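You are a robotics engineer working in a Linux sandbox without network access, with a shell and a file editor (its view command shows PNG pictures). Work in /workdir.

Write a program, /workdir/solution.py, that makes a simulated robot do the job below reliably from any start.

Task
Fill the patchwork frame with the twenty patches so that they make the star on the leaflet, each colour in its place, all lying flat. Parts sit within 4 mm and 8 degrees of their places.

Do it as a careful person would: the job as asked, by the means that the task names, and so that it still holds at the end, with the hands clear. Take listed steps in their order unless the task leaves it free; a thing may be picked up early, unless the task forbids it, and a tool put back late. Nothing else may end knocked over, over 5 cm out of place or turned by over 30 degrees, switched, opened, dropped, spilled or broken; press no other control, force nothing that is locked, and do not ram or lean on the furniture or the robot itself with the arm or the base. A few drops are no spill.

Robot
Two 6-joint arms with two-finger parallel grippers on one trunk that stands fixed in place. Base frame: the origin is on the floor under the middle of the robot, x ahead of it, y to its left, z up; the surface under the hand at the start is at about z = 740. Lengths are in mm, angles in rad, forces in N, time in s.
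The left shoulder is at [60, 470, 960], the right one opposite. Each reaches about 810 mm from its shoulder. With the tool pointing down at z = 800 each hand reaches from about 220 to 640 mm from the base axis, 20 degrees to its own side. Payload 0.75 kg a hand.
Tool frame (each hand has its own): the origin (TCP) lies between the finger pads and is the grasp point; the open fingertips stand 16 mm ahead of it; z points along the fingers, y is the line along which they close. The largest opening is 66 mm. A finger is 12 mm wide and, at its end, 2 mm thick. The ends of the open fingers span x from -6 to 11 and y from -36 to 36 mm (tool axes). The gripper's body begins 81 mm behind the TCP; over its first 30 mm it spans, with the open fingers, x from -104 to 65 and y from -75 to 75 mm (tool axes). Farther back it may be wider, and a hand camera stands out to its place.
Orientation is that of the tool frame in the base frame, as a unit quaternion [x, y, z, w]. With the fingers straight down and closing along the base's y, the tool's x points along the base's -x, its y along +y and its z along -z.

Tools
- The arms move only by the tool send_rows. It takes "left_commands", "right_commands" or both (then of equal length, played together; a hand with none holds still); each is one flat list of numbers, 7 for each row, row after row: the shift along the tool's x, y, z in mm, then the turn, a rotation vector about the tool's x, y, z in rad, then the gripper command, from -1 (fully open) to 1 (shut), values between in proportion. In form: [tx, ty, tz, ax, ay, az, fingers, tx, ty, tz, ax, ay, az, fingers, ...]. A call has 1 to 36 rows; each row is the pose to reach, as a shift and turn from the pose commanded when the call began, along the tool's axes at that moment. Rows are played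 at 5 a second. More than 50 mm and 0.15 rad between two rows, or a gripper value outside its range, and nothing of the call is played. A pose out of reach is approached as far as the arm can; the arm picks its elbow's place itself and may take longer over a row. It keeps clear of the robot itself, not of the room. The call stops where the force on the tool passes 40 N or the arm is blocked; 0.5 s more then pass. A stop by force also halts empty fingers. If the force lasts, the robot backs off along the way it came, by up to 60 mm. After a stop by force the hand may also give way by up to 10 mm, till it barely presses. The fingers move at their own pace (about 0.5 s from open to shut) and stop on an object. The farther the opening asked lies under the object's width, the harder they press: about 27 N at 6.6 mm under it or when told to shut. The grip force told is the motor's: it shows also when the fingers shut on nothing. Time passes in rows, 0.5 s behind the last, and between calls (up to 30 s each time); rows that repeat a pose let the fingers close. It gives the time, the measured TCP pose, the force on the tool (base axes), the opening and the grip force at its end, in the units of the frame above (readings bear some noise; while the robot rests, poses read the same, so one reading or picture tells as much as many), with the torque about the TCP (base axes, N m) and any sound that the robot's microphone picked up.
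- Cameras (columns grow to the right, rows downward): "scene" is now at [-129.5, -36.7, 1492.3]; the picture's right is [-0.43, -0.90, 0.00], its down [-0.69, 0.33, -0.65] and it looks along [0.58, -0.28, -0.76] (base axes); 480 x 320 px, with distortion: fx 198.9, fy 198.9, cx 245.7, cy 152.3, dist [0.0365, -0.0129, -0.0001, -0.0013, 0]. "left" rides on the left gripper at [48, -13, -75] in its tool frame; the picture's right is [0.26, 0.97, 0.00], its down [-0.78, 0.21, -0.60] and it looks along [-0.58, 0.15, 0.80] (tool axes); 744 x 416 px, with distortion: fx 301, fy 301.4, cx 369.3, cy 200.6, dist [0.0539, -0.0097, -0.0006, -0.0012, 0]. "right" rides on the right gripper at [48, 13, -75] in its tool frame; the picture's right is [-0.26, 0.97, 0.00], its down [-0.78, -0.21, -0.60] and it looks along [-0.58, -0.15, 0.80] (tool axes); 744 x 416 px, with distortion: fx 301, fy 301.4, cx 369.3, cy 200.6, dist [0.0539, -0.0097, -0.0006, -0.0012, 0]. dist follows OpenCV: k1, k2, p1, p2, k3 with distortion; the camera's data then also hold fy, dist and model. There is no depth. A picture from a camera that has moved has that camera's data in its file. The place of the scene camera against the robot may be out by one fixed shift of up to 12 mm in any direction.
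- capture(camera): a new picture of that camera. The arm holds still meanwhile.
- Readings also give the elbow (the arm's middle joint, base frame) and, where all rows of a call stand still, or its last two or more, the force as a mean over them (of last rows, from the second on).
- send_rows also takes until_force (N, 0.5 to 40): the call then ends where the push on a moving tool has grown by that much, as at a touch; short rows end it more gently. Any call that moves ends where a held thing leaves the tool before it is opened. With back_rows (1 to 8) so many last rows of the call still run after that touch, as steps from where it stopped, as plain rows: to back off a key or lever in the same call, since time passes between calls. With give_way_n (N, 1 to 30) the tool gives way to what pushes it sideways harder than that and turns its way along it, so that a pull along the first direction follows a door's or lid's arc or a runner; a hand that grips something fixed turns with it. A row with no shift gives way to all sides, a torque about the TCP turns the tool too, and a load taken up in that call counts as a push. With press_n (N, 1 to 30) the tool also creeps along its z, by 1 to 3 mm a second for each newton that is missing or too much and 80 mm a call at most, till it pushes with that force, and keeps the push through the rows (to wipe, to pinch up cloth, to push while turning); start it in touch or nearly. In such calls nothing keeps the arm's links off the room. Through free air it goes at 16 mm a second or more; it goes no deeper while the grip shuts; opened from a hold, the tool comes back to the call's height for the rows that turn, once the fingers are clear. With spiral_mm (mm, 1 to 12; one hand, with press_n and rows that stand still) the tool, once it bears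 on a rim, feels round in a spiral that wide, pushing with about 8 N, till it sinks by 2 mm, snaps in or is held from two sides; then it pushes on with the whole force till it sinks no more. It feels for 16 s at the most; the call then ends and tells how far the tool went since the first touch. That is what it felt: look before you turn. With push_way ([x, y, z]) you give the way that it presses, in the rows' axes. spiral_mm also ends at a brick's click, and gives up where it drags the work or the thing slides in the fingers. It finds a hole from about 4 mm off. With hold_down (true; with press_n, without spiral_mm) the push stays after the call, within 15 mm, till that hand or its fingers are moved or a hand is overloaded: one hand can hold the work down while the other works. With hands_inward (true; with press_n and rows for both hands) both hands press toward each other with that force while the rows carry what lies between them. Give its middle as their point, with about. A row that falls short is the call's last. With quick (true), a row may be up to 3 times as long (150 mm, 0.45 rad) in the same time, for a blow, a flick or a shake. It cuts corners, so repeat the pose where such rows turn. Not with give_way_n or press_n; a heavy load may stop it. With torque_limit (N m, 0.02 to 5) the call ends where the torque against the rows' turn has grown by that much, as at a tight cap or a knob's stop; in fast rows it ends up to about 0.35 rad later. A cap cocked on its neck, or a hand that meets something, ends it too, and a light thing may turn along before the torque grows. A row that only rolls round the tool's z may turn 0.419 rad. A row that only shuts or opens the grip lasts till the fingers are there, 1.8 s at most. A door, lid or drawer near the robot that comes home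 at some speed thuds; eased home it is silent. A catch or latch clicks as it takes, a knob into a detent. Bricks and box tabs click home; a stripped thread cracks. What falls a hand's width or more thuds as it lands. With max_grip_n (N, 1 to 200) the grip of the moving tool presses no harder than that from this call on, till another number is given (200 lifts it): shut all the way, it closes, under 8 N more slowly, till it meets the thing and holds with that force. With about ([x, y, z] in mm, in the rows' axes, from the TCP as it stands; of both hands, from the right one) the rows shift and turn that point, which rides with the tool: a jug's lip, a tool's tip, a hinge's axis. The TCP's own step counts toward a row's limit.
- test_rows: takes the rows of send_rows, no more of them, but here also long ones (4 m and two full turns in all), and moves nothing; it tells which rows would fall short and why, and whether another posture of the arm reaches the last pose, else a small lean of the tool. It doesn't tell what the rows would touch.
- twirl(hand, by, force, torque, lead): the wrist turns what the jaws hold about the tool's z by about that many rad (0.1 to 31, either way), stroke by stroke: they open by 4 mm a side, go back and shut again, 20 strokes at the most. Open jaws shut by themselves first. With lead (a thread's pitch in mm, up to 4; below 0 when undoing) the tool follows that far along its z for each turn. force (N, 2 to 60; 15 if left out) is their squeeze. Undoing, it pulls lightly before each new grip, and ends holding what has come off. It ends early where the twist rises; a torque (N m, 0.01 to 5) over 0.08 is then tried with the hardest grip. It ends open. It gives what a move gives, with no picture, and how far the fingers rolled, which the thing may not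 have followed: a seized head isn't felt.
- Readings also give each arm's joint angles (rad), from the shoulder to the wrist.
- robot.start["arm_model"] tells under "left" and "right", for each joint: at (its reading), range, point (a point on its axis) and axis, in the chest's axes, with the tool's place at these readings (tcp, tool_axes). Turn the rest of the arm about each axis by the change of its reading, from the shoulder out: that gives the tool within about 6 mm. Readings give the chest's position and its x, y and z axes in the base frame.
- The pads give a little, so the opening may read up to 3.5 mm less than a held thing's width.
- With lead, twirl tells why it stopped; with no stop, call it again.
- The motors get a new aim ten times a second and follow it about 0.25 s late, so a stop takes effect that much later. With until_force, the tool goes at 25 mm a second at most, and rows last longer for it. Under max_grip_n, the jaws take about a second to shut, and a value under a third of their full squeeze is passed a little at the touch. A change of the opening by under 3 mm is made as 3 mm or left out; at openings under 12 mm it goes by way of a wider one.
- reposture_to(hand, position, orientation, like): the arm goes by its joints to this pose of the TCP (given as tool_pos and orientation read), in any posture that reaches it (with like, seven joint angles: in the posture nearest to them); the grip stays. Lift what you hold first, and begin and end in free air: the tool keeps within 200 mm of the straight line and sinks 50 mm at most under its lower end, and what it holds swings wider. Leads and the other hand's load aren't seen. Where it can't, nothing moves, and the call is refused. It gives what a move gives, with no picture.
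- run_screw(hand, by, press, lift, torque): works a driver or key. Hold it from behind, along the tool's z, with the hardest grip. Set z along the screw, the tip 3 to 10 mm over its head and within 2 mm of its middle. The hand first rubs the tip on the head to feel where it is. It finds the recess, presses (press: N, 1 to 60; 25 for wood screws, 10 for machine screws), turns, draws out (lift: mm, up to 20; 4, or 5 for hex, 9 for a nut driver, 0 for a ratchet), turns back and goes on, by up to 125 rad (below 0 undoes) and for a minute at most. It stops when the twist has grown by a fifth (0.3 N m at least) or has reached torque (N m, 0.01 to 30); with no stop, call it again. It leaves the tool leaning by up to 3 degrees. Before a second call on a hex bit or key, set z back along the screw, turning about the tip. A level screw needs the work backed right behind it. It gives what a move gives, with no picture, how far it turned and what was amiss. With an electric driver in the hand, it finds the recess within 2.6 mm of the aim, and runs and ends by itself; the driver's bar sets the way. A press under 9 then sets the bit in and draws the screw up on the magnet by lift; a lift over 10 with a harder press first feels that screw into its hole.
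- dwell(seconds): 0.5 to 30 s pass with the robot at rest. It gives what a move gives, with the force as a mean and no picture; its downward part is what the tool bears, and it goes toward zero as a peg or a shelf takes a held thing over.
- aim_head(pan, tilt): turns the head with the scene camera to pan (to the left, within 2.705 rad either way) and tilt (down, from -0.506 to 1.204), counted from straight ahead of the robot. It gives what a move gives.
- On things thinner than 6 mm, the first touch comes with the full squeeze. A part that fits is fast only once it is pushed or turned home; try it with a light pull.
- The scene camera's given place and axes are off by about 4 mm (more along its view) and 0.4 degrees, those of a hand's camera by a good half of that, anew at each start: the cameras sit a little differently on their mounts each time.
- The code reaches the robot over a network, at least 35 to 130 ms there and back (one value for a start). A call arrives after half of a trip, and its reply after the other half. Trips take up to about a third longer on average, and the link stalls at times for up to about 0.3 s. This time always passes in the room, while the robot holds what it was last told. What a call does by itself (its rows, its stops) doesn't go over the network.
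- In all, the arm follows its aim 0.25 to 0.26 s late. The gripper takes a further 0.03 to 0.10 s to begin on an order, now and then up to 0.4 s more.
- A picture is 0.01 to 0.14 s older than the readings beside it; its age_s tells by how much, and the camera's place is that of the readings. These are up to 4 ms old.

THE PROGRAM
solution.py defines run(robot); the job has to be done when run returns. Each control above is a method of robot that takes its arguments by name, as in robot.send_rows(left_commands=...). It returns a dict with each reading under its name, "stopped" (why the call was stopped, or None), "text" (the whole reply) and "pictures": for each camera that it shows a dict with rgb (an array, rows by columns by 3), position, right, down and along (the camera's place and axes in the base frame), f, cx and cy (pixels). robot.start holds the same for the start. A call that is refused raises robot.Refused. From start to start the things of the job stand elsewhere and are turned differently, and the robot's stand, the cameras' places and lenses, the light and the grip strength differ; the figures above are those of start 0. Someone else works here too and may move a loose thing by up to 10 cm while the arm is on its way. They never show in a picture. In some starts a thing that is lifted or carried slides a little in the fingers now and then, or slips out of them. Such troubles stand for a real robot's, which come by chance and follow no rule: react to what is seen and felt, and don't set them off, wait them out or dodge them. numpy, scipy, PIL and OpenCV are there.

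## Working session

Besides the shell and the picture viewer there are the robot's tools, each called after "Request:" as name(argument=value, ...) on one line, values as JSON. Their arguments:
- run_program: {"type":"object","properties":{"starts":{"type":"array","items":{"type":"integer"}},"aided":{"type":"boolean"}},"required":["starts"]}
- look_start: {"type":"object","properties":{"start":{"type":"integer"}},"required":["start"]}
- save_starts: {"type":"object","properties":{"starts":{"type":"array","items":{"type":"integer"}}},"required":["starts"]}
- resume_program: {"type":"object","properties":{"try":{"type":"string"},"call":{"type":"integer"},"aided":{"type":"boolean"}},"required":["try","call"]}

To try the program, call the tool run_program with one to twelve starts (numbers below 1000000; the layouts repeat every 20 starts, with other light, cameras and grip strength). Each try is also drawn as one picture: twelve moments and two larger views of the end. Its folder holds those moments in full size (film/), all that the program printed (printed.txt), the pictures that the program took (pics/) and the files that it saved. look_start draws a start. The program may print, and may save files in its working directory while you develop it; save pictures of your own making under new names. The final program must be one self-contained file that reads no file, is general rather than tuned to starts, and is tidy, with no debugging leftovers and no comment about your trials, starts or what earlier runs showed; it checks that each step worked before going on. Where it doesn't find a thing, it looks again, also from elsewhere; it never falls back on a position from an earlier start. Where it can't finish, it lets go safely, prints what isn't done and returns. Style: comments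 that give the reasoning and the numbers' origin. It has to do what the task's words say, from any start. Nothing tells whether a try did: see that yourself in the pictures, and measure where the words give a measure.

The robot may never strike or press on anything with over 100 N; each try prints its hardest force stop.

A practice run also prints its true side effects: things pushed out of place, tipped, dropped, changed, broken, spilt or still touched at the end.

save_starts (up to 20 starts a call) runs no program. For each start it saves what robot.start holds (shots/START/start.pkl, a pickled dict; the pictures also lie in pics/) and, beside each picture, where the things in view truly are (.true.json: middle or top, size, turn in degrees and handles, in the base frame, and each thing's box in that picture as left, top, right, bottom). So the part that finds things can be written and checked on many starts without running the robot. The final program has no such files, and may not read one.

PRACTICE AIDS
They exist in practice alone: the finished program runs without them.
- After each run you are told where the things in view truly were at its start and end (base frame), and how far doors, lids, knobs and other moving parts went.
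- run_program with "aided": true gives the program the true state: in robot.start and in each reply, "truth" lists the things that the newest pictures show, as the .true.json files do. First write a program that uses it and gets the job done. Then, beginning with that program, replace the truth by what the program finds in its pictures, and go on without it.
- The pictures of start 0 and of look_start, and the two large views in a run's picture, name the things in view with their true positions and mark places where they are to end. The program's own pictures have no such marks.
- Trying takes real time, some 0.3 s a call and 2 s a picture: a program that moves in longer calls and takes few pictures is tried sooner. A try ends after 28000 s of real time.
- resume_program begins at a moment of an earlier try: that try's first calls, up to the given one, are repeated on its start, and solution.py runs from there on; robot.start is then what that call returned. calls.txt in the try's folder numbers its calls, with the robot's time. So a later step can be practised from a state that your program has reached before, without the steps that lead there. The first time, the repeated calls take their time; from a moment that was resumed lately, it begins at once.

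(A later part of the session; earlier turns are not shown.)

Request:
run_program(starts=[900,901,902,903,904,905,906,907,908,909,910,911])

```text
start 900: the program ran to its end; ended at 1520 s after 686 calls; force stops 0; side effects: none; picture: runs/029_start900/film.png
truly, at the start (base frame, mm): patchwork frame middle [533.0, -149.0, 748.0], turned -88.0 degrees; square patch middle [543.0, -309.0, 755.0], turned 143.0 degrees; large triangle patch middle [608.0, -453.0, 755.0], turned -91.0 degrees; small triangle patch middle [396.0, -397.0, 755.0], turned -83.0 degrees; small triangle patch middle [403.0, 200.0, 755.0], turned -178.0 degrees; square patch middle [395.0, -306.0, 755.0], turned 175.0 degrees; square patch middle [553.0, 193.0, 755.0], turned 86.0 degrees; large triangle patch middle [612.0, -317.0, 755.0], turned 83.0 degrees; small triangle patch middle [398.0, 129.0, 755.0], turned 87.0 degrees; small triangle patch middle [470.0, -469.0, 755.0], turned -3.0 degrees; square patch middle [469.0, 46.0, 755.0], turned 170.0 degrees; square patch middle [479.0, 198.0, 755.0], turned -91.0 degrees; large triangle patch middle [610.0, 56.0, 755.0], turned -97.0 degrees; small triangle patch middle [466.0, -321.0, 755.0], turned -174.0 degrees; small triangle patch middle [544.0, -469.0, 755.0], turned 5.0 degrees; square patch middle [396.0, -459.0, 755.0], turned 141.0 degrees
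truly, at the end (base frame, mm): patchwork frame middle [584.0, -153.0, 748.0], turned -85.0 degrees; square patch middle [529.0, -219.0, 759.0], turned -85.0 degrees; large triangle patch middle [524.0, -159.0, 759.0], turned 95.0 degrees; small triangle patch middle [611.0, -212.0, 759.0], turned -175.0 degrees; small triangle patch middle [600.0, -92.0, 759.0], turned 94.0 degrees; square patch middle [562.0, -136.0, 759.0], turned -85.0 degrees; square patch middle [650.0, -208.0, 759.0], turned 6.0 degrees; large triangle patch middle [589.0, -214.0, 759.0], turned -175.0 degrees; small triangle patch middle [641.0, -128.0, 759.0], turned -86.0 degrees; small triangle patch middle [522.0, -137.0, 759.0], turned -175.0 degrees; square patch middle [602.0, -132.0, 759.0], turned -175.0 degrees; square patch middle [519.0, -98.0, 759.0], turned 5.0 degrees; large triangle patch middle [645.0, -148.0, 759.0], turned -85.0 degrees; small triangle patch middle [526.0, -180.0, 759.0], turned 96.0 degrees; small triangle patch middle [568.0, -216.0, 759.0], turned -85.0 degrees; square patch middle [607.0, -173.0, 759.0], turned 5.0 degrees
The star is complete.

start 901: the program ran to its end; ended at 965 s after 477 calls; force stops 0; side effects: none; picture: runs/029_start901/film.png
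truly, at the start (base frame, mm): patchwork frame middle [337.0, -74.0, 748.0], turned 92.0 degrees; square patch middle [442.0, -269.0, 755.0], turned -178.0 degrees; large triangle patch middle [508.0, -403.0, 755.0], turned -91.0 degrees; small triangle patch middle [296.0, -347.0, 755.0], turned -83.0 degrees; small triangle patch middle [292.0, 239.0, 755.0], turned -174.0 degrees; square patch middle [294.0, -269.0, 755.0], turned 178.0 degrees; square patch middle [442.0, 241.0, 755.0], turned 90.0 degrees; large triangle patch middle [508.0, -287.0, 755.0], turned -96.0 degrees; small triangle patch middle [292.0, 167.0, 755.0], turned 91.0 degrees; small triangle patch middle [370.0, -419.0, 755.0], turned -3.0 degrees; square patch middle [373.0, 118.0, 755.0], turned 10.0 degrees; square patch middle [368.0, 241.0, 755.0], turned -87.0 degrees; large triangle patch middle [508.0, 107.0, 755.0], turned -94.0 degrees; small triangle patch middle [366.0, -271.0, 755.0], turned -174.0 degrees; small triangle patch middle [438.0, -379.0, 755.0], turned 139.0 degrees; square patch middle [294.0, -421.0, 755.0], turned -87.0 degrees
truly, at the end (base frame, mm): patchwork frame middle [337.0, -74.0, 748.0], turned 92.0 degrees; square patch middle [400.0, -132.0, 759.0], turned 92.0 degrees; large triangle patch middle [276.0, -77.0, 759.0], turned 92.0 degrees; small triangle patch middle [361.0, -134.0, 759.0], turned -178.0 degrees; small triangle patch middle [357.0, -13.0, 759.0], turned 92.0 degrees; square patch middle [315.0, -53.0, 759.0], turned -88.0 degrees; square patch middle [279.0, -137.0, 759.0], turned -88.0 degrees; large triangle patch middle [398.0, -72.0, 759.0], turned -88.0 degrees; small triangle patch middle [313.0, -14.0, 759.0],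 turned 2.0 degrees; small triangle patch middle [318.0, -136.0, 759.0], turned -88.0 degrees; square patch middle [318.0, -93.0, 759.0], turned -178.0 degrees; square patch middle [396.0, -11.0, 759.0], turned 2.0 degrees; large triangle patch middle [339.0, -135.0, 759.0], turned -178.0 degrees; small triangle patch middle [397.0, -50.0, 759.0], turned -88.0 degrees; small triangle patch middle [399.0, -94.0, 759.0], turned 2.0 degrees; square patch middle [359.0, -93.0, 759.0], turned -88.0 degrees
The star is complete.

start 902: the program ran to its end; ended at 1261 s after 613 calls; force stops 0; side effects: none; picture: runs/029_start902/film.png
truly, at the start (base frame, mm): patchwork frame middle [407.0, -151.0, 748.0], turned -90.0 degrees; square patch middle [442.0, -319.0, 755.0], turned -178.0 degrees; large triangle patch middle [508.0, -453.0, 755.0], turned -91.0 degrees; small triangle patch middle [296.0, -397.0, 755.0], turned -83.0 degrees; small triangle patch middle [295.0, 208.0, 755.0], turned 179.0 degrees; square patch middle [280.0, -294.0, 755.0], turned -92.0 degrees; square patch middle [444.0, 194.0, 755.0], turned 84.0 degrees; large triangle patch middle [508.0, -337.0, 755.0], turned -96.0 degrees; small triangle patch middle [287.0, 137.0, 755.0], turned 84.0 degrees; small triangle patch middle [370.0, -469.0, 755.0], turned -3.0 degrees; square patch middle [354.0, 51.0, 755.0], turned 168.0 degrees; square patch middle [371.0, 202.0, 755.0], turned -94.0 degrees; large triangle patch middle [510.0, 36.0, 755.0], turned 69.0 degrees; small triangle patch middle [366.0, -321.0, 755.0], turned -174.0 degrees; small triangle patch middle [435.0, -431.0, 755.0], turned 136.0 degrees; square patch middle [294.0, -471.0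, 755.0], turned -87.0 degrees
truly, at the end (base frame, mm): patchwork frame middle [406.0, -152.0, 748.0], turned -90.0 degrees; square patch middle [467.0, -92.0, 759.0], turned -180.0 degrees; large triangle patch middle [467.0, -153.0, 759.0], turned -90.0 degrees; small triangle patch middle [427.0, -213.0, 759.0], turned -180.0 degrees; small triangle patch middle [384.0, -213.0, 759.0], turned -90.0 degrees; square patch middle [385.0, -134.0, 759.0], turned 0.0 degrees; square patch middle [346.0, -213.0, 759.0], turned -180.0 degrees; large triangle patch middle [406.0, -91.0, 759.0], turned 0.0 degrees; small triangle patch middle [345.0, -174.0, 759.0], turned 91.0 degrees; small triangle patch middle [429.0, -92.0, 759.0], turned 90.0 degrees; square patch middle [385.0, -173.0, 759.0], turned -90.0 degrees; square patch middle [467.0, -213.0, 759.0], turned -180.0 degrees; large triangle patch middle [405.0, -213.0, 759.0], turned 180.0 degrees; small triangle patch middle [466.0, -130.0, 759.0], turned -90.0 degrees; small triangle patch middle [465.0, -175.0, 759.0], turned 0.0 degrees; square patch middle [426.0, -172.0, 759.0], turned -90.0 degrees
The star is complete.

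start 903: the program ran to its end; ended at 1153 s after 524 calls; force stops 0; side effects: none; picture: runs/029_start903/film.png
truly, at the start (base frame, mm): patchwork frame middle [501.0, -35.0, 748.0], turned -76.0 degrees; square patch middle [492.0, -219.0, 755.0], turned -178.0 degrees; large triangle patch middle [558.0, -353.0, 755.0], turned -91.0 degrees; small triangle patch middle [346.0, -297.0, 755.0], turned -83.0 degrees; small triangle patch middle [351.0, 307.0, 755.0], turned -176.0 degrees; square patch middle [325.0, -227.0, 755.0], turned 84.0 degrees; square patch middle [501.0, 304.0, 755.0], turned 88.0 degrees; large triangle patch middle [558.0, -237.0, 755.0], turned -96.0 degrees; small triangle patch middle [349.0, 235.0, 755.0], turned 89.0 degrees; small triangle patch middle [420.0, -369.0, 755.0], turned -3.0 degrees; square patch middle [422.0, 154.0, 755.0], turned 172.0 degrees; square patch middle [427.0, 306.0, 755.0], turned -89.0 degrees; large triangle patch middle [572.0, 140.0, 755.0], turned 66.0 degrees; small triangle patch middle [416.0, -221.0, 755.0], turned -174.0 degrees; small triangle patch middle [494.0, -369.0, 755.0], turned 5.0 degrees; square patch middle [344.0, -371.0, 755.0], turned -87.0 degrees
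truly, at the end (base frame, mm): patchwork frame middle [501.0, -35.0, 748.0], turned -76.0 degrees; square patch middle [457.0, -108.0, 759.0], turned 14.0 degrees; large triangle patch middle [442.0, -50.0, 759.0], turned 104.0 degrees; small triangle patch middle [536.0, -88.0, 759.0], turned -166.0 degrees; small triangle patch middle [508.0, 28.0, 759.0], turned 105.0 degrees; square patch middle [477.0, -19.0, 759.0], turned -166.0 degrees; square patch middle [546.0, 38.0, 759.0], turned -76.0 degrees; large triangle patch middle [517.0, -94.0, 759.0], turned -167.0 degrees; small triangle patch middle [465.0, 19.0, 759.0], turned 14.0 degrees; small triangle patch middle [439.0, -28.0, 759.0], turned -165.0 degrees; square patch middle [517.0, -10.0, 759.0], turned -76.0 degrees; square patch middle [575.0, -79.0, 759.0], turned -76.0 degrees; large triangle patch middle [487.0, 24.0, 759.0], turned 14.0 degrees; small triangle patch middle [449.0, -70.0, 759.0], turned 104.0 degrees; small triangle patch middle [496.0, -98.0, 759.0], turned -76.0 degrees; square patch middle [527.0, -50.0, 759.0], turned 104.0 degrees
The star is complete.

start 904: the program ran to its end; ended at 1316 s after 617 calls; force stops 0; side effects: none; picture: runs/029_start904/film.png
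truly, at the start (base frame, mm): patchwork frame middle [495.0, -140.0, 748.0], turned -88.0 degrees; square patch middle [496.0, -349.0, 755.0], turned -125.0 degrees; large triangle patch middle [568.0, -448.0, 755.0], turned -88.0 degrees; small triangle patch middle [355.0, -401.0, 755.0], turned -81.0 degrees; small triangle patch middle [328.0, 184.0, 755.0], turned -176.0 degrees; square patch middle [349.0, -323.0, 755.0], turned -179.0 degrees; square patch middle [478.0, 184.0, 755.0], turned 89.0 degrees; large triangle patch middle [564.0, -332.0, 755.0], turned -94.0 degrees; small triangle patch middle [394.0, 97.0, 755.0], turned 30.0 degrees; small triangle patch middle [432.0, -470.0, 755.0], turned -1.0 degrees; square patch middle [401.0, 33.0, 755.0], turned 173.0 degrees; square patch middle [404.0, 185.0, 755.0], turned -89.0 degrees; large triangle patch middle [541.0, 49.0, 755.0], turned -95.0 degrees; small triangle patch middle [421.0, -323.0, 755.0], turned -172.0 degrees; small triangle patch middle [619.0, -481.0, 751.0], turned 137.0 degrees; square patch middle [355.0, -475.0, 755.0], turned -85.0 degrees
truly, at the end (base frame, mm): patchwork frame middle [498.0, -139.0, 748.0], turned -87.0 degrees; square patch middle [435.0, -82.0, 759.0], turned -87.0 degrees; large triangle patch middle [500.0, -199.0, 759.0], turned -179.0 degrees; small triangle patch middle [524.0, -197.0, 759.0], turned -178.0 degrees; small triangle patch middle [517.0, -79.0, 759.0], turned 93.0 degrees; square patch middle [477.0, -119.0, 759.0], turned -87.0 degrees; square patch middle [562.0, -196.0, 759.0], turned 3.0 degrees; large triangle patch middle [437.0, -143.0, 759.0], turned 93.0 degrees; small triangle patch middle [558.0, -115.0, 759.0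], turned -87.0 degrees; small triangle patch middle [439.0, -120.0, 759.0], turned -177.0 degrees; square patch middle [518.0, -118.0, 759.0], turned 91.0 degrees; square patch middle [440.0, -202.0, 759.0], turned 93.0 degrees; large triangle patch middle [559.0, -136.0, 759.0], turned -87.0 degrees; small triangle patch middle [475.0, -80.0, 759.0], turned 3.0 degrees; small triangle patch middle [479.0, -199.0, 759.0], turned -89.0 degrees; square patch middle [521.0, -158.0, 759.0], turned -177.0 degrees
The star is complete.

start 905: the program ran to its end; ended at 1175 s after 561 calls; force stops 0; side effects: none; picture: runs/029_start905/film.png
truly, at the start (base frame, mm): patchwork frame middle [419.0, -53.0, 748.0], turned -89.0 degrees; square patch middle [492.0, -219.0, 755.0], turned -178.0 degrees; large triangle patch middle [558.0, -353.0, 755.0], turned -91.0 degrees; small triangle patch middle [394.0, -289.0, 755.0], turned 175.0 degrees; small triangle patch middle [319.0, 298.0, 755.0], turned -177.0 degrees; square patch middle [344.0, -219.0, 755.0], turned 178.0 degrees; square patch middle [469.0, 294.0, 755.0], turned 87.0 degrees; large triangle patch middle [577.0, -248.0, 755.0], turned 132.0 degrees; small triangle patch middle [457.0, 223.0, 755.0], turned 53.0 degrees; small triangle patch middle [420.0, -369.0, 755.0], turned -3.0 degrees; square patch middle [324.0, 207.0, 755.0], turned 22.0 degrees; square patch middle [395.0, 297.0, 755.0], turned -90.0 degrees; large triangle patch middle [529.0, 157.0, 755.0], turned -96.0 degrees; small triangle patch middle [416.0, -221.0, 755.0], turned -174.0 degrees; small triangle patch middle [494.0, -369.0, 755.0], turned 5.0 degrees; square patch middle [344.0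, -371.0, 755.0], turned -87.0 degrees
truly, at the end (base frame, mm): patchwork frame middle [419.0, -53.0, 748.0], turned -89.0 degrees; square patch middle [359.0, -115.0, 759.0], turned 1.0 degrees; large triangle patch middle [358.0, -54.0, 759.0], turned 91.0 degrees; small triangle patch middle [479.0, -31.0, 759.0], turned -89.0 degrees; small triangle patch middle [480.0, -73.0, 759.0], turned -1.0 degrees; square patch middle [398.0, -32.0, 759.0], turned -89.0 degrees; square patch middle [479.0, 9.0, 759.0], turned -179.0 degrees; large triangle patch middle [420.0, -114.0, 759.0], turned -179.0 degrees; small triangle patch middle [396.0, 7.0, 759.0], turned 2.0 degrees; small triangle patch middle [399.0, -114.0, 759.0], turned -87.0 degrees; square patch middle [400.0, -73.0, 759.0], turned -179.0 degrees; square patch middle [481.0, -112.0, 759.0], turned 91.0 degrees; large triangle patch middle [480.0, -52.0, 759.0], turned -89.0 degrees; small triangle patch middle [360.0, -76.0, 759.0], turned 92.0 degrees; small triangle patch middle [358.0, -32.0, 759.0], turned -179.0 degrees; square patch middle [440.0, -73.0, 759.0], turned -179.0 degrees
The star is complete.

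start 906: the program ran to its end; ended at 1340 s after 649 calls; force stops 0; side effects: none; picture: runs/029_start906/film.png
truly, at the start (base frame, mm): patchwork frame middle [483.0, -136.0, 748.0], turned -90.0 degrees; square patch middle [507.0, -335.0, 755.0], turned 178.0 degrees; large triangle patch middle [557.0, -495.0, 755.0], turned -108.0 degrees; small triangle patch middle [356.0, -402.0, 755.0], turned -88.0 degrees; small triangle patch middle [337.0, 194.0, 755.0], turned -179.0 degrees; square patch middle [359.0, -324.0, 755.0], turned 174.0 degrees; square patch middle [487.0, 185.0, 755.0], turned 86.0 degrees; large triangle patch middle [571.0, -357.0, 755.0], turned -100.0 degrees; small triangle patch middle [331.0, 122.0, 755.0], turned 86.0 degrees; small triangle patch middle [424.0, -479.0, 755.0], turned -7.0 degrees; square patch middle [401.0, 39.0, 755.0], turned 170.0 degrees; square patch middle [413.0, 190.0, 755.0], turned -92.0 degrees; large triangle patch middle [542.0, 46.0, 755.0], turned -98.0 degrees; small triangle patch middle [420.0, -334.0, 755.0], turned -63.0 degrees; small triangle patch middle [498.0, -484.0, 755.0], turned 1.0 degrees; square patch middle [348.0, -475.0, 755.0], turned -91.0 degrees
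truly, at the end (base frame, mm): patchwork frame middle [482.0, -137.0, 748.0], turned -91.0 degrees; square patch middle [422.0, -76.0, 759.0], turned -91.0 degrees; large triangle patch middle [482.0, -198.0, 759.0], turned 179.0 degrees; small triangle patch middle [503.0, -197.0, 759.0], turned 180.0 degrees; small triangle patch middle [505.0, -76.0, 759.0], turned 89.0 degrees; square patch middle [463.0, -115.0, 759.0], turned -91.0 degrees; square patch middle [542.0, -198.0, 759.0], turned -1.0 degrees; large triangle patch middle [421.0, -138.0, 759.0], turned 89.0 degrees; small triangle patch middle [541.0, -117.0, 759.0], turned -90.0 degrees; small triangle patch middle [461.0, -196.0, 759.0], turned -90.0 degrees; square patch middle [462.0, -157.0, 759.0], turned -90.0 degrees; square patch middle [421.0, -197.0, 759.0], turned 89.0 degrees; large triangle patch middle [543.0, -138.0, 759.0], turned -91.0 degrees; small triangle patch middle [423.0, -158.0, 759.0], turned 88.0 degrees; small triangle patch middle [423.0, -115.0, 759.0], turned 179.0 degrees; square patch middle [503.0, -159.0, 759.0], turned 179.0 degrees
The star is complete.

start 907: the program ran to its end; ended at 1105 s after 542 calls; force stops 0; side effects: none; picture: runs/029_start907/film.png
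truly, at the start (base frame, mm): patchwork frame middle [516.0, -243.0, 748.0], turned 96.0 degrees; square patch middle [498.0, -434.0, 755.0], turned -94.0 degrees; large triangle patch middle [558.0, -553.0, 755.0], turned -91.0 degrees; small triangle patch middle [346.0, -497.0, 755.0], turned -83.0 degrees; small triangle patch middle [318.0, 86.0, 755.0], turned -175.0 degrees; square patch middle [325.0, -399.0, 755.0], turned -18.0 degrees; square patch middle [468.0, 86.0, 755.0], turned 89.0 degrees; large triangle patch middle [568.0, -450.0, 755.0], turned 101.0 degrees; small triangle patch middle [467.0, 2.0, 755.0], turned -148.0 degrees; small triangle patch middle [420.0, -569.0, 755.0], turned -3.0 degrees; square patch middle [383.0, -59.0, 755.0], turned -77.0 degrees; square patch middle [394.0, 88.0, 755.0], turned -88.0 degrees; large triangle patch middle [532.0, -49.0, 755.0], turned -95.0 degrees; small triangle patch middle [438.0, -403.0, 755.0], turned 24.0 degrees; small triangle patch middle [479.0, -555.0, 755.0], turned 156.0 degrees; square patch middle [344.0, -571.0, 755.0], turned -87.0 degrees
truly, at the end (base frame, mm): patchwork frame middle [516.0, -242.0, 748.0], turned 96.0 degrees; square patch middle [449.0, -188.0, 759.0], turned -84.0 degrees; large triangle patch middle [456.0, -249.0, 759.0], turned 96.0 degrees; small triangle patch middle [543.0, -298.0, 759.0], turned -172.0 degrees; small triangle patch middle [500.0, -303.0, 759.0], turned -84.0 degrees; square patch middle [537.0, -260.0, 759.0], turned -83.0 degrees; square patch middle [583.0, -296.0, 759.0], turned -174.0 degrees; large triangle patch middle [510.0, -181.0, 759.0], turned 6.0 degrees; small triangle patch middle [458.0, -270.0, 759.0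], turned 96.0 degrees; small triangle patch middle [453.0, -227.0, 759.0], turned -174.0 degrees; square patch middle [532.0, -220.0, 759.0], turned -84.0 degrees; square patch middle [462.0, -308.0, 759.0], turned 96.0 degrees; large triangle patch middle [522.0, -302.0, 759.0], turned -174.0 degrees; small triangle patch middle [573.0, -214.0, 759.0], turned -84.0 degrees; small triangle patch middle [531.0, -181.0, 759.0], turned 96.0 degrees; square patch middle [493.0, -224.0, 759.0], turned 6.0 degrees
The star is complete.

start 908: the program ran to its end; ended at 1139 s after 534 calls; force stops 0; side effects: none; picture: runs/029_start908/film.png
truly, at the start (base frame, mm): patchwork frame middle [352.0, -90.0, 748.0], turned 88.0 degrees; square patch middle [456.0, -268.0, 755.0], turned -177.0 degrees; large triangle patch middle [470.0, -413.0, 755.0], turned 65.0 degrees; small triangle patch middle [312.0, -349.0, 755.0], turned -82.0 degrees; small triangle patch middle [307.0, 239.0, 755.0], turned -177.0 degrees; square patch middle [308.0, -271.0, 755.0], turned 180.0 degrees; square patch middle [457.0, 236.0, 755.0], turned 88.0 degrees; large triangle patch middle [522.0, -285.0, 755.0], turned -95.0 degrees; small triangle patch middle [304.0, 168.0, 755.0], turned 89.0 degrees; small triangle patch middle [387.0, -420.0, 755.0], turned -2.0 degrees; square patch middle [377.0, 87.0, 755.0], turned 172.0 degrees; square patch middle [383.0, 239.0, 755.0], turned -90.0 degrees; large triangle patch middle [518.0, 100.0, 755.0], turned -96.0 degrees; small triangle patch middle [380.0, -272.0, 755.0], turned -173.0 degrees; small triangle patch middle [456.0, -327.0, 755.0], turned 113.0 degrees; square patch middle [540.0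, -374.0, 755.0], turned 61.0 degrees
truly, at the end (base frame, mm): patchwork frame middle [353.0, -90.0, 748.0], turned 88.0 degrees; square patch middle [411.0, -152.0, 759.0], turned 88.0 degrees; large triangle patch middle [413.0, -92.0, 759.0], turned -92.0 degrees; small triangle patch middle [373.0, -150.0, 759.0], turned 178.0 degrees; small triangle patch middle [330.0, -148.0, 759.0], turned -92.0 degrees; square patch middle [373.0, -110.0, 759.0], turned 89.0 degrees; square patch middle [294.0, -27.0, 759.0], turned 88.0 degrees; large triangle patch middle [356.0, -29.0, 759.0], turned -1.0 degrees; small triangle patch middle [334.0, -28.0, 759.0], turned -1.0 degrees; small triangle patch middle [377.0, -29.0, 759.0], turned 89.0 degrees; square patch middle [333.0, -108.0, 759.0], turned -91.0 degrees; square patch middle [290.0, -148.0, 759.0], turned 88.0 degrees; large triangle patch middle [352.0, -151.0, 759.0], turned 179.0 degrees; small triangle patch middle [414.0, -69.0, 759.0], turned -91.0 degrees; small triangle patch middle [412.0, -114.0, 759.0], turned -3.0 degrees; square patch middle [333.0, -67.0, 759.0], turned 89.0 degrees
The star is complete.

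start 909: the program ran to its end; ended at 1067 s after 513 calls; force stops 0; side effects: none; picture: runs/029_start909/film.png
truly, at the start (base frame, mm): patchwork frame middle [421.0, -37.0, 748.0], turned -86.0 degrees; square patch middle [444.0, -221.0, 755.0], turned 179.0 degrees; large triangle patch middle [454.0, -301.0, 755.0], turned 22.0 degrees; small triangle patch middle [295.0, -291.0, 755.0], turned -86.0 degrees; small triangle patch middle [292.0, 289.0, 755.0], turned -174.0 degrees; square patch middle [286.0, -218.0, 755.0], turned 23.0 degrees; square patch middle [442.0, 291.0, 755.0], turned 90.0 degrees; large triangle patch middle [517.0, -219.0, 755.0], turned 178.0 degrees; small triangle patch middle [292.0, 217.0, 755.0], turned 91.0 degrees; small triangle patch middle [365.0, -367.0, 755.0], turned -6.0 degrees; square patch middle [381.0, 117.0, 755.0], turned -171.0 degrees; square patch middle [368.0, 291.0, 755.0], turned -87.0 degrees; large triangle patch middle [508.0, 157.0, 755.0], turned -94.0 degrees; small triangle patch middle [369.0, -219.0, 755.0], turned -177.0 degrees; small triangle patch middle [438.0, -370.0, 755.0], turned 2.0 degrees; square patch middle [289.0, -365.0, 755.0], turned -90.0 degrees
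truly, at the end (base frame, mm): patchwork frame middle [421.0, -37.0, 748.0], turned -86.0 degrees; square patch middle [366.0, -101.0, 759.0], turned 4.0 degrees; large triangle patch middle [427.0, -98.0, 759.0], turned -175.0 degrees; small triangle patch middle [479.0, -11.0, 759.0], turned -85.0 degrees; small triangle patch middle [483.0, -52.0, 759.0], turned 5.0 degrees; square patch middle [399.0, -18.0, 759.0], turned -176.0 degrees; square patch middle [477.0, 28.0, 759.0], turned -176.0 degrees; large triangle patch middle [361.0, -41.0, 759.0], turned 95.0 degrees; small triangle patch middle [395.0, 22.0, 759.0], turned 5.0 degrees; small triangle patch middle [406.0, -98.0, 759.0], turned -85.0 degrees; square patch middle [403.0, -59.0, 759.0], turned 94.0 degrees; square patch middle [486.0, -93.0, 759.0], turned 5.0 degrees; large triangle patch middle [417.0, 24.0, 759.0], turned 5.0 degrees; small triangle patch middle [363.0, -62.0, 759.0], turned 94.0 degrees; small triangle patch middle [361.0, -20.0, 759.0], turned -175.0 degrees; square patch middle [444.0, -55.0, 759.0], turned -175.0 degrees
The star is complete.

start 910: the program ran to its end; ended at 1085 s after 554 calls; force stops 0; side effects: none; picture: runs/029_start910/film.png
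truly, at the start (base frame, mm): patchwork frame middle [363.0, -206.0, 748.0], turned -90.0 degrees; square patch middle [442.0, -369.0, 755.0], turned -178.0 degrees; large triangle patch middle [508.0, -503.0, 755.0], turned -91.0 degrees; small triangle patch middle [350.0, -460.0, 755.0], turned -56.0 degrees; small triangle patch middle [292.0, 139.0, 755.0], turned -174.0 degrees; square patch middle [294.0, -369.0, 755.0], turned 179.0 degrees; square patch middle [442.0, 141.0, 755.0], turned 90.0 degrees; large triangle patch middle [506.0, -401.0, 755.0], turned 91.0 degrees; small triangle patch middle [298.0, 50.0, 755.0], turned -9.0 degrees; small triangle patch middle [370.0, -519.0, 755.0], turned -3.0 degrees; square patch middle [317.0, -30.0, 755.0], turned 148.0 degrees; square patch middle [368.0, 141.0, 755.0], turned -87.0 degrees; large triangle patch middle [508.0, 7.0, 755.0], turned -94.0 degrees; small triangle patch middle [366.0, -371.0, 755.0], turned -174.0 degrees; small triangle patch middle [444.0, -519.0, 755.0], turned 5.0 degrees; square patch middle [277.0, -466.0, 755.0], turned -58.0 degrees
truly, at the end (base frame, mm): patchwork frame middle [363.0, -205.0, 748.0], turned -90.0 degrees; square patch middle [424.0, -144.0, 759.0], turned -180.0 degrees; large triangle patch middle [425.0, -204.0, 759.0], turned -90.0 degrees; small triangle patch middle [304.0, -226.0, 759.0], turned 90.0 degrees; small triangle patch middle [342.0, -265.0, 759.0], turned -90.0 degrees; square patch middle [343.0, -185.0, 759.0], turned 179.0 degrees; square patch middle [424.0, -266.0, 759.0], turned 0.0 degrees; large triangle patch middle [364.0, -144.0, 759.0], turned 0.0 degrees; small triangle patch middle [424.0, -183.0, 759.0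], turned -90.0 degrees; small triangle patch middle [386.0, -145.0, 759.0], turned 90.0 degrees; square patch middle [384.0, -185.0, 759.0], turned 89.0 degrees; square patch middle [304.0, -265.0, 759.0], turned 90.0 degrees; large triangle patch middle [302.0, -205.0, 759.0], turned 90.0 degrees; small triangle patch middle [386.0, -265.0, 759.0], turned 179.0 degrees; small triangle patch middle [424.0, -226.0, 759.0], turned 0.0 degrees; square patch middle [385.0, -225.0, 759.0], turned 0.0 degrees
The star is complete.

start 911: the program ran to its end; ended at 1315 s after 626 calls; force stops 0; side effects: none; picture: runs/029_start911/film.png
truly, at the start (base frame, mm): patchwork frame middle [521.0, -140.0, 748.0], turned 76.0 degrees; square patch middle [548.0, -339.0, 755.0], turned -179.0 degrees; large triangle patch middle [607.0, -502.0, 755.0], turned 171.0 degrees; small triangle patch middle [402.0, -415.0, 755.0], turned -84.0 degrees; small triangle patch middle [387.0, 191.0, 755.0], turned -175.0 degrees; square patch middle [414.0, -345.0, 755.0], turned -171.0 degrees; square patch middle [537.0, 193.0, 755.0], turned 90.0 degrees; large triangle patch middle [639.0, -358.0, 755.0], turned 118.0 degrees; small triangle patch middle [386.0, 120.0, 755.0], turned 91.0 degrees; small triangle patch middle [475.0, -488.0, 755.0], turned -4.0 degrees; square patch middle [523.0, 117.0, 755.0], turned 84.0 degrees; square patch middle [463.0, 193.0, 755.0], turned -88.0 degrees; large triangle patch middle [602.0, 59.0, 755.0], turned -94.0 degrees; small triangle patch middle [473.0, -340.0, 755.0], turned -175.0 degrees; small triangle patch middle [533.0, -434.0, 755.0], turned 165.0 degrees; square patch middle [380.0, -500.0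, 755.0], turned 139.0 degrees
truly, at the end (base frame, mm): patchwork frame middle [519.0, -143.0, 748.0], turned 75.0 degrees; square patch middle [445.0, -186.0, 759.0], turned -105.0 degrees; large triangle patch middle [460.0, -128.0, 759.0], turned 75.0 degrees; small triangle patch middle [513.0, -79.0, 759.0], turned -14.0 degrees; small triangle patch middle [555.0, -90.0, 759.0], turned 76.0 degrees; square patch middle [504.0, -118.0, 759.0], turned -104.0 degrees; square patch middle [562.0, -217.0, 759.0], turned -15.0 degrees; large triangle patch middle [503.0, -202.0, 759.0], turned 165.0 degrees; small triangle patch middle [583.0, -137.0, 759.0], turned -105.0 degrees; small triangle patch middle [483.0, -196.0, 759.0], turned -105.0 degrees; square patch middle [495.0, -158.0, 759.0], turned -105.0 degrees; square patch middle [476.0, -69.0, 759.0], turned 166.0 degrees; large triangle patch middle [534.0, -84.0, 759.0], turned -14.0 degrees; small triangle patch middle [455.0, -149.0, 759.0], turned 76.0 degrees; small triangle patch middle [466.0, -107.0, 759.0], turned 165.0 degrees; square patch middle [534.0, -168.0, 759.0], turned -15.0 degrees
The star is complete.
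```

```bash
cd /workdir; cat chk.py; cat >> ends.txt <<'E'
900 584 -153 -85|529 -219 -85|524 -159 95|611 -212 -175|600 -92 94|562 -136 -85|650 -208 6|589 -214 -175|641 -128 -86|522 -137 -175|602 -132 -175|519 -98 5|645 -148 -85|526 -180 96|568 -216 -85|607 -173 5
901 337 -74 92|400 -132 92|276 -77 92|361 -134 -178|357 -13 92|315 -53 -88|279 -137 -88|398 -72 -88|313 -14 2|318 -136 -88|318 -93 -178|396 -11 2|339 -135 -178|397 -50 -88|399 -94 2|359 -93 -88
902 406 -152 -90|467 -92 -180|467 -153 -90|427 -213 -180|384 -213 -90|385 -134 0|346 -213 -180|406 -91 0|345 -174 91|429 -92 90|385 -173 -90|467 -213 -180|405 -213 180|466 -130 -90|465 -175 0|426 -172 -90
903 501 -35 -76|457 -108 14|442 -50 104|536 -88 -166|508 28 105|477 -19 -166|546 38 -76|517 -94 -167|465 19 14|439 -28 -165|517 -10 -76|575 -79 -76|487 24 14|449 -70 104|496 -98 -76|527 -50 104
904 498 -139 -87|435 -82 -87|500 -199 -179|524 -197 -178|517 -79 93|477 -119 -87|562 -196 3|437 -143 93|558 -115 -87|439 -120 -177|518 -118 91|440 -202 93|559 -136 -87|475 -80 3|479 -199 -89|521 -158 -177
905 419 -53 -89|359 -115 1|358 -54 91|479 -31 -89|480 -73 -1|398 -32 -89|479 9 -179|420 -114 -179|396 7 2|399 -114 -87|400 -73 -179|481 -112 91|480 -52 -89|360 -76 92|358 -32 -179|440 -73 -179
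906 482 -137 -91|422 -76 -91|482 -198 179|503 -197 180|505 -76 89|463 -115 -91|542 -198 -1|421 -138 89|541 -117 -90|461 -196 -90|462 -157 -90|421 -197 89|543 -138 -91|423 -158 88|423 -115 179|503 -159 179
907 516 -242 96|449 -188 -84|456 -249 96|543 -298 -172|500 -303 -84|537 -260 -83|583 -296 -174|510 -181 6|458 -270 96|453 -227 -174|532 -220 -84|462 -308 96|522 -302 -174|573 -214 -84|531 -181 96|493 -224 6
908 353 -90 88|411 -152 88|413 -92 -92|373 -150 178|330 -148 -92|373 -110 89|294 -27 88|356 -29 -1|334 -28 -1|377 -29 89|333 -108 -91|290 -148 88|352 -151 179|414 -69 -91|412 -114 -3|333 -67 89
909 421 -37 -86|366 -101 4|427 -98 -175|479 -11 -85|483 -52 5|399 -18 -176|477 28 -176|361 -41 95|395 22 5|406 -98 -85|403 -59 94|486 -93 5|417 24 5|363 -62 94|361 -20 -175|444 -55 -175
910 363 -205 -90|424 -144 -180|425 -204 -90|304 -226 90|342 -265 -90|343 -185 179|424 -266 0|364 -144 0|424 -183 -90|386 -145 90|384 -185 89|304 -265 90|302 -205 90|386 -265 179|424 -226 0|385 -225 0
911 519 -143 75|445 -186 -105|460 -128 75|513 -79 -14|555 -90 76|504 -118 -104|562 -217 -15|503 -202 165|583 -137 -105|483 -196 -105|495 -158 -105|476 -69 166|534 -84 -14|455 -149 76|466 -107 165|534 -168 -15
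E
python3 chk.py | tail -12; cat mos.py; python3 mos.py runs/029_*; cat psim2.out
```

```text
from lib import *
# colour of each truth entry, from an aided run's survey
log,EV=load('runs/024_start500'); t0=log[0][2]['truth']; s=EV[min(EV)]
T=[x for x in t0 if 'frame' not in x['name']]
names=[min(s['patches'],key=lambda p:np.linalg.norm(p[1][:2,3]-true_place(x)[0][:2,3]))[0] for x in T]; print(names)
for line in open('ends.txt'):
    n,rest=line.split(' ',1); v=[list(map(float,e.split())) for e in rest.split('|')]
    F=flat_pose(*v[0][:2],748,wrap(np.radians(v[0][2]),np.pi/2)); out=[]; used=set()
    for x,name,e in zip(T,names,v[1:]):
        r=inverse(F)@true_place(dict(name=x['name'],centre=e[:2],yaw=e[2],foot_top_z=[748]))[0]
        i,c=min(((i,c) for i,c in enumerate(star()) if c.kind.name==name),key=lambda c:deviation(c[1].kind,r,c[1].place)[0]); used.add(i); out.append(deviation(c.kind,r,c.place))
    d=np.max(out,axis=0); print(n,len(used),'cells, max %.1f mm %.0f deg'%(d[0],np.degrees(d[1])))
900 15 cells, max 2.4 mm 1 deg
901 15 cells, max 2.5 mm 0 deg
902 15 cells, max 2.2 mm 1 deg
903 15 cells, max 2.3 mm 1 deg
904 15 cells, max 2.2 mm 2 deg
905 15 cells, max 1.9 mm 2 deg
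906 15 cells, max 2.6 mm 1 deg
907 15 cells, max 2.1 mm 2 deg
908 15 cells, max 3.1 mm 1 deg
909 15 cells, max 2.5 mm 1 deg
910 15 cells, max 2.4 mm 1 deg
911 15 cells, max 1.9 mm 1 deg
# finished frames of unaided runs, seen from above: the pictures' own camera data + a frame search
from lib import *
ims=[]
for run in sys.argv[1:]:
    best=None
    for f in sorted(glob.glob(run+'/pics/*.json'),key=lambda f:int(os.path.basename(f).split('_')[0]))[-5:]:
        told=json.load(open(f)); told['rgb']=cv2.imread(f[:-4]+'png')[...,::-1].copy(); p=Picture(told); side=f[:-5].split('_')[-1]
        p.hide_fingers(pose(exp_rot(MOUNT[side][1]),MOUNT[side][0]),66,3); p.balance(p.table_white(p.place[:2,3],300))
        e=[l for l in open('ends.txt') if l.startswith(run.split('start')[1])][0].split('|')[0].split()
        F,sc=search_frame(p,np.array([float(e[1]),float(e[2])]),40)
        g=np.stack(np.meshgrid(np.arange(105,-105,-.7),np.arange(105,-105,-.7),indexing='ij'),-1); P=carry(F,np.concatenate([g,np.full(g.shape[:2]+(1,),8.)],-1))
        px=p.pixels(P).astype(np.float32); sc=sample(p.clear,px)[30:-30,30:-30].mean()
        if best is None or sc>best[0]: best=(sc,cv2.remap(show(p.colour*230),px[...,0],px[...,1],cv2.INTER_LINEAR))
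    cv2.putText(best[1],run.split('start')[1],(4,16),0,.6,(0,0,255),2); ims.append(best[1])
cv2.imwrite('v/a.png',tile(ims,4))
Counter({'ok': 147}) moves 23.74 in frame 0.31 2516 s
```

View /workdir/v/a.png

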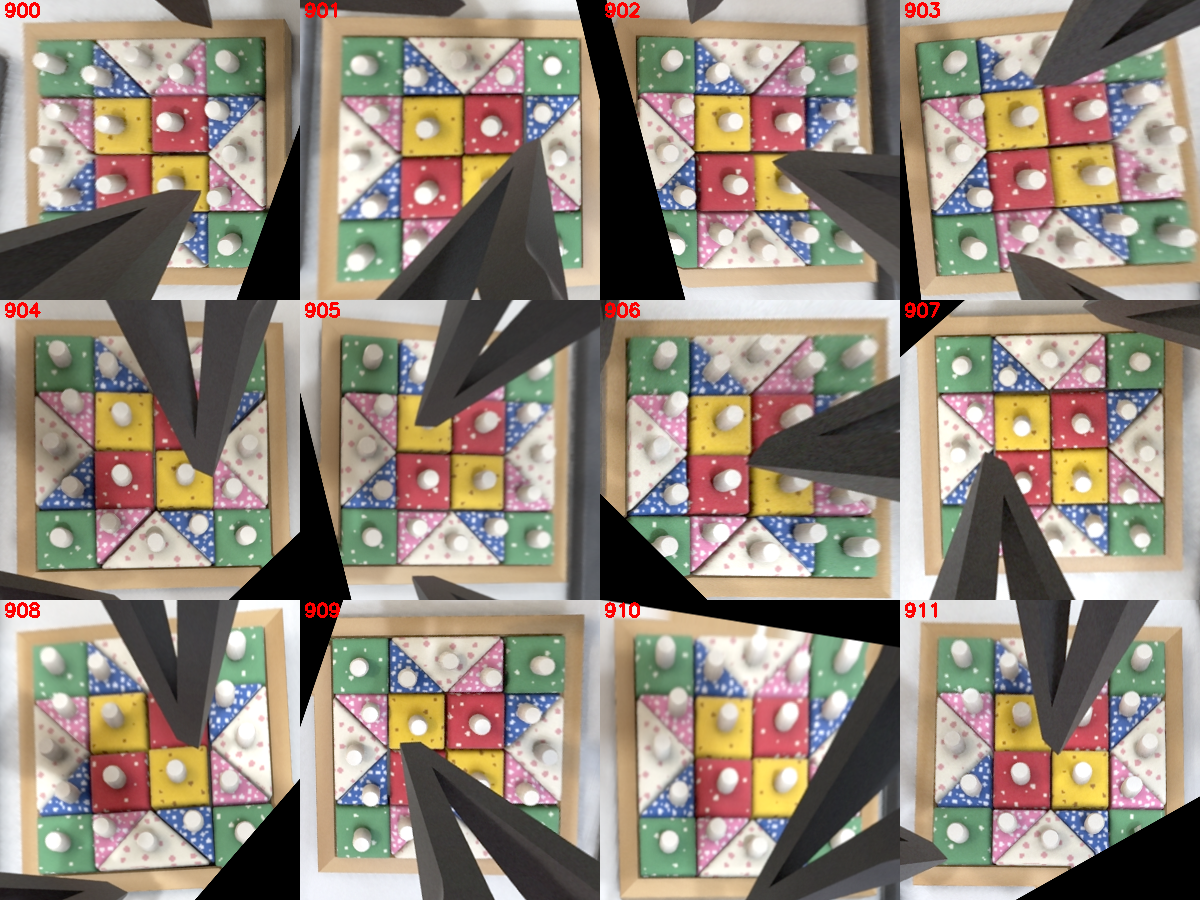

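```bash
cd /workdir
cmp solution.py solution_029.py && echo same
```

```text
same
```

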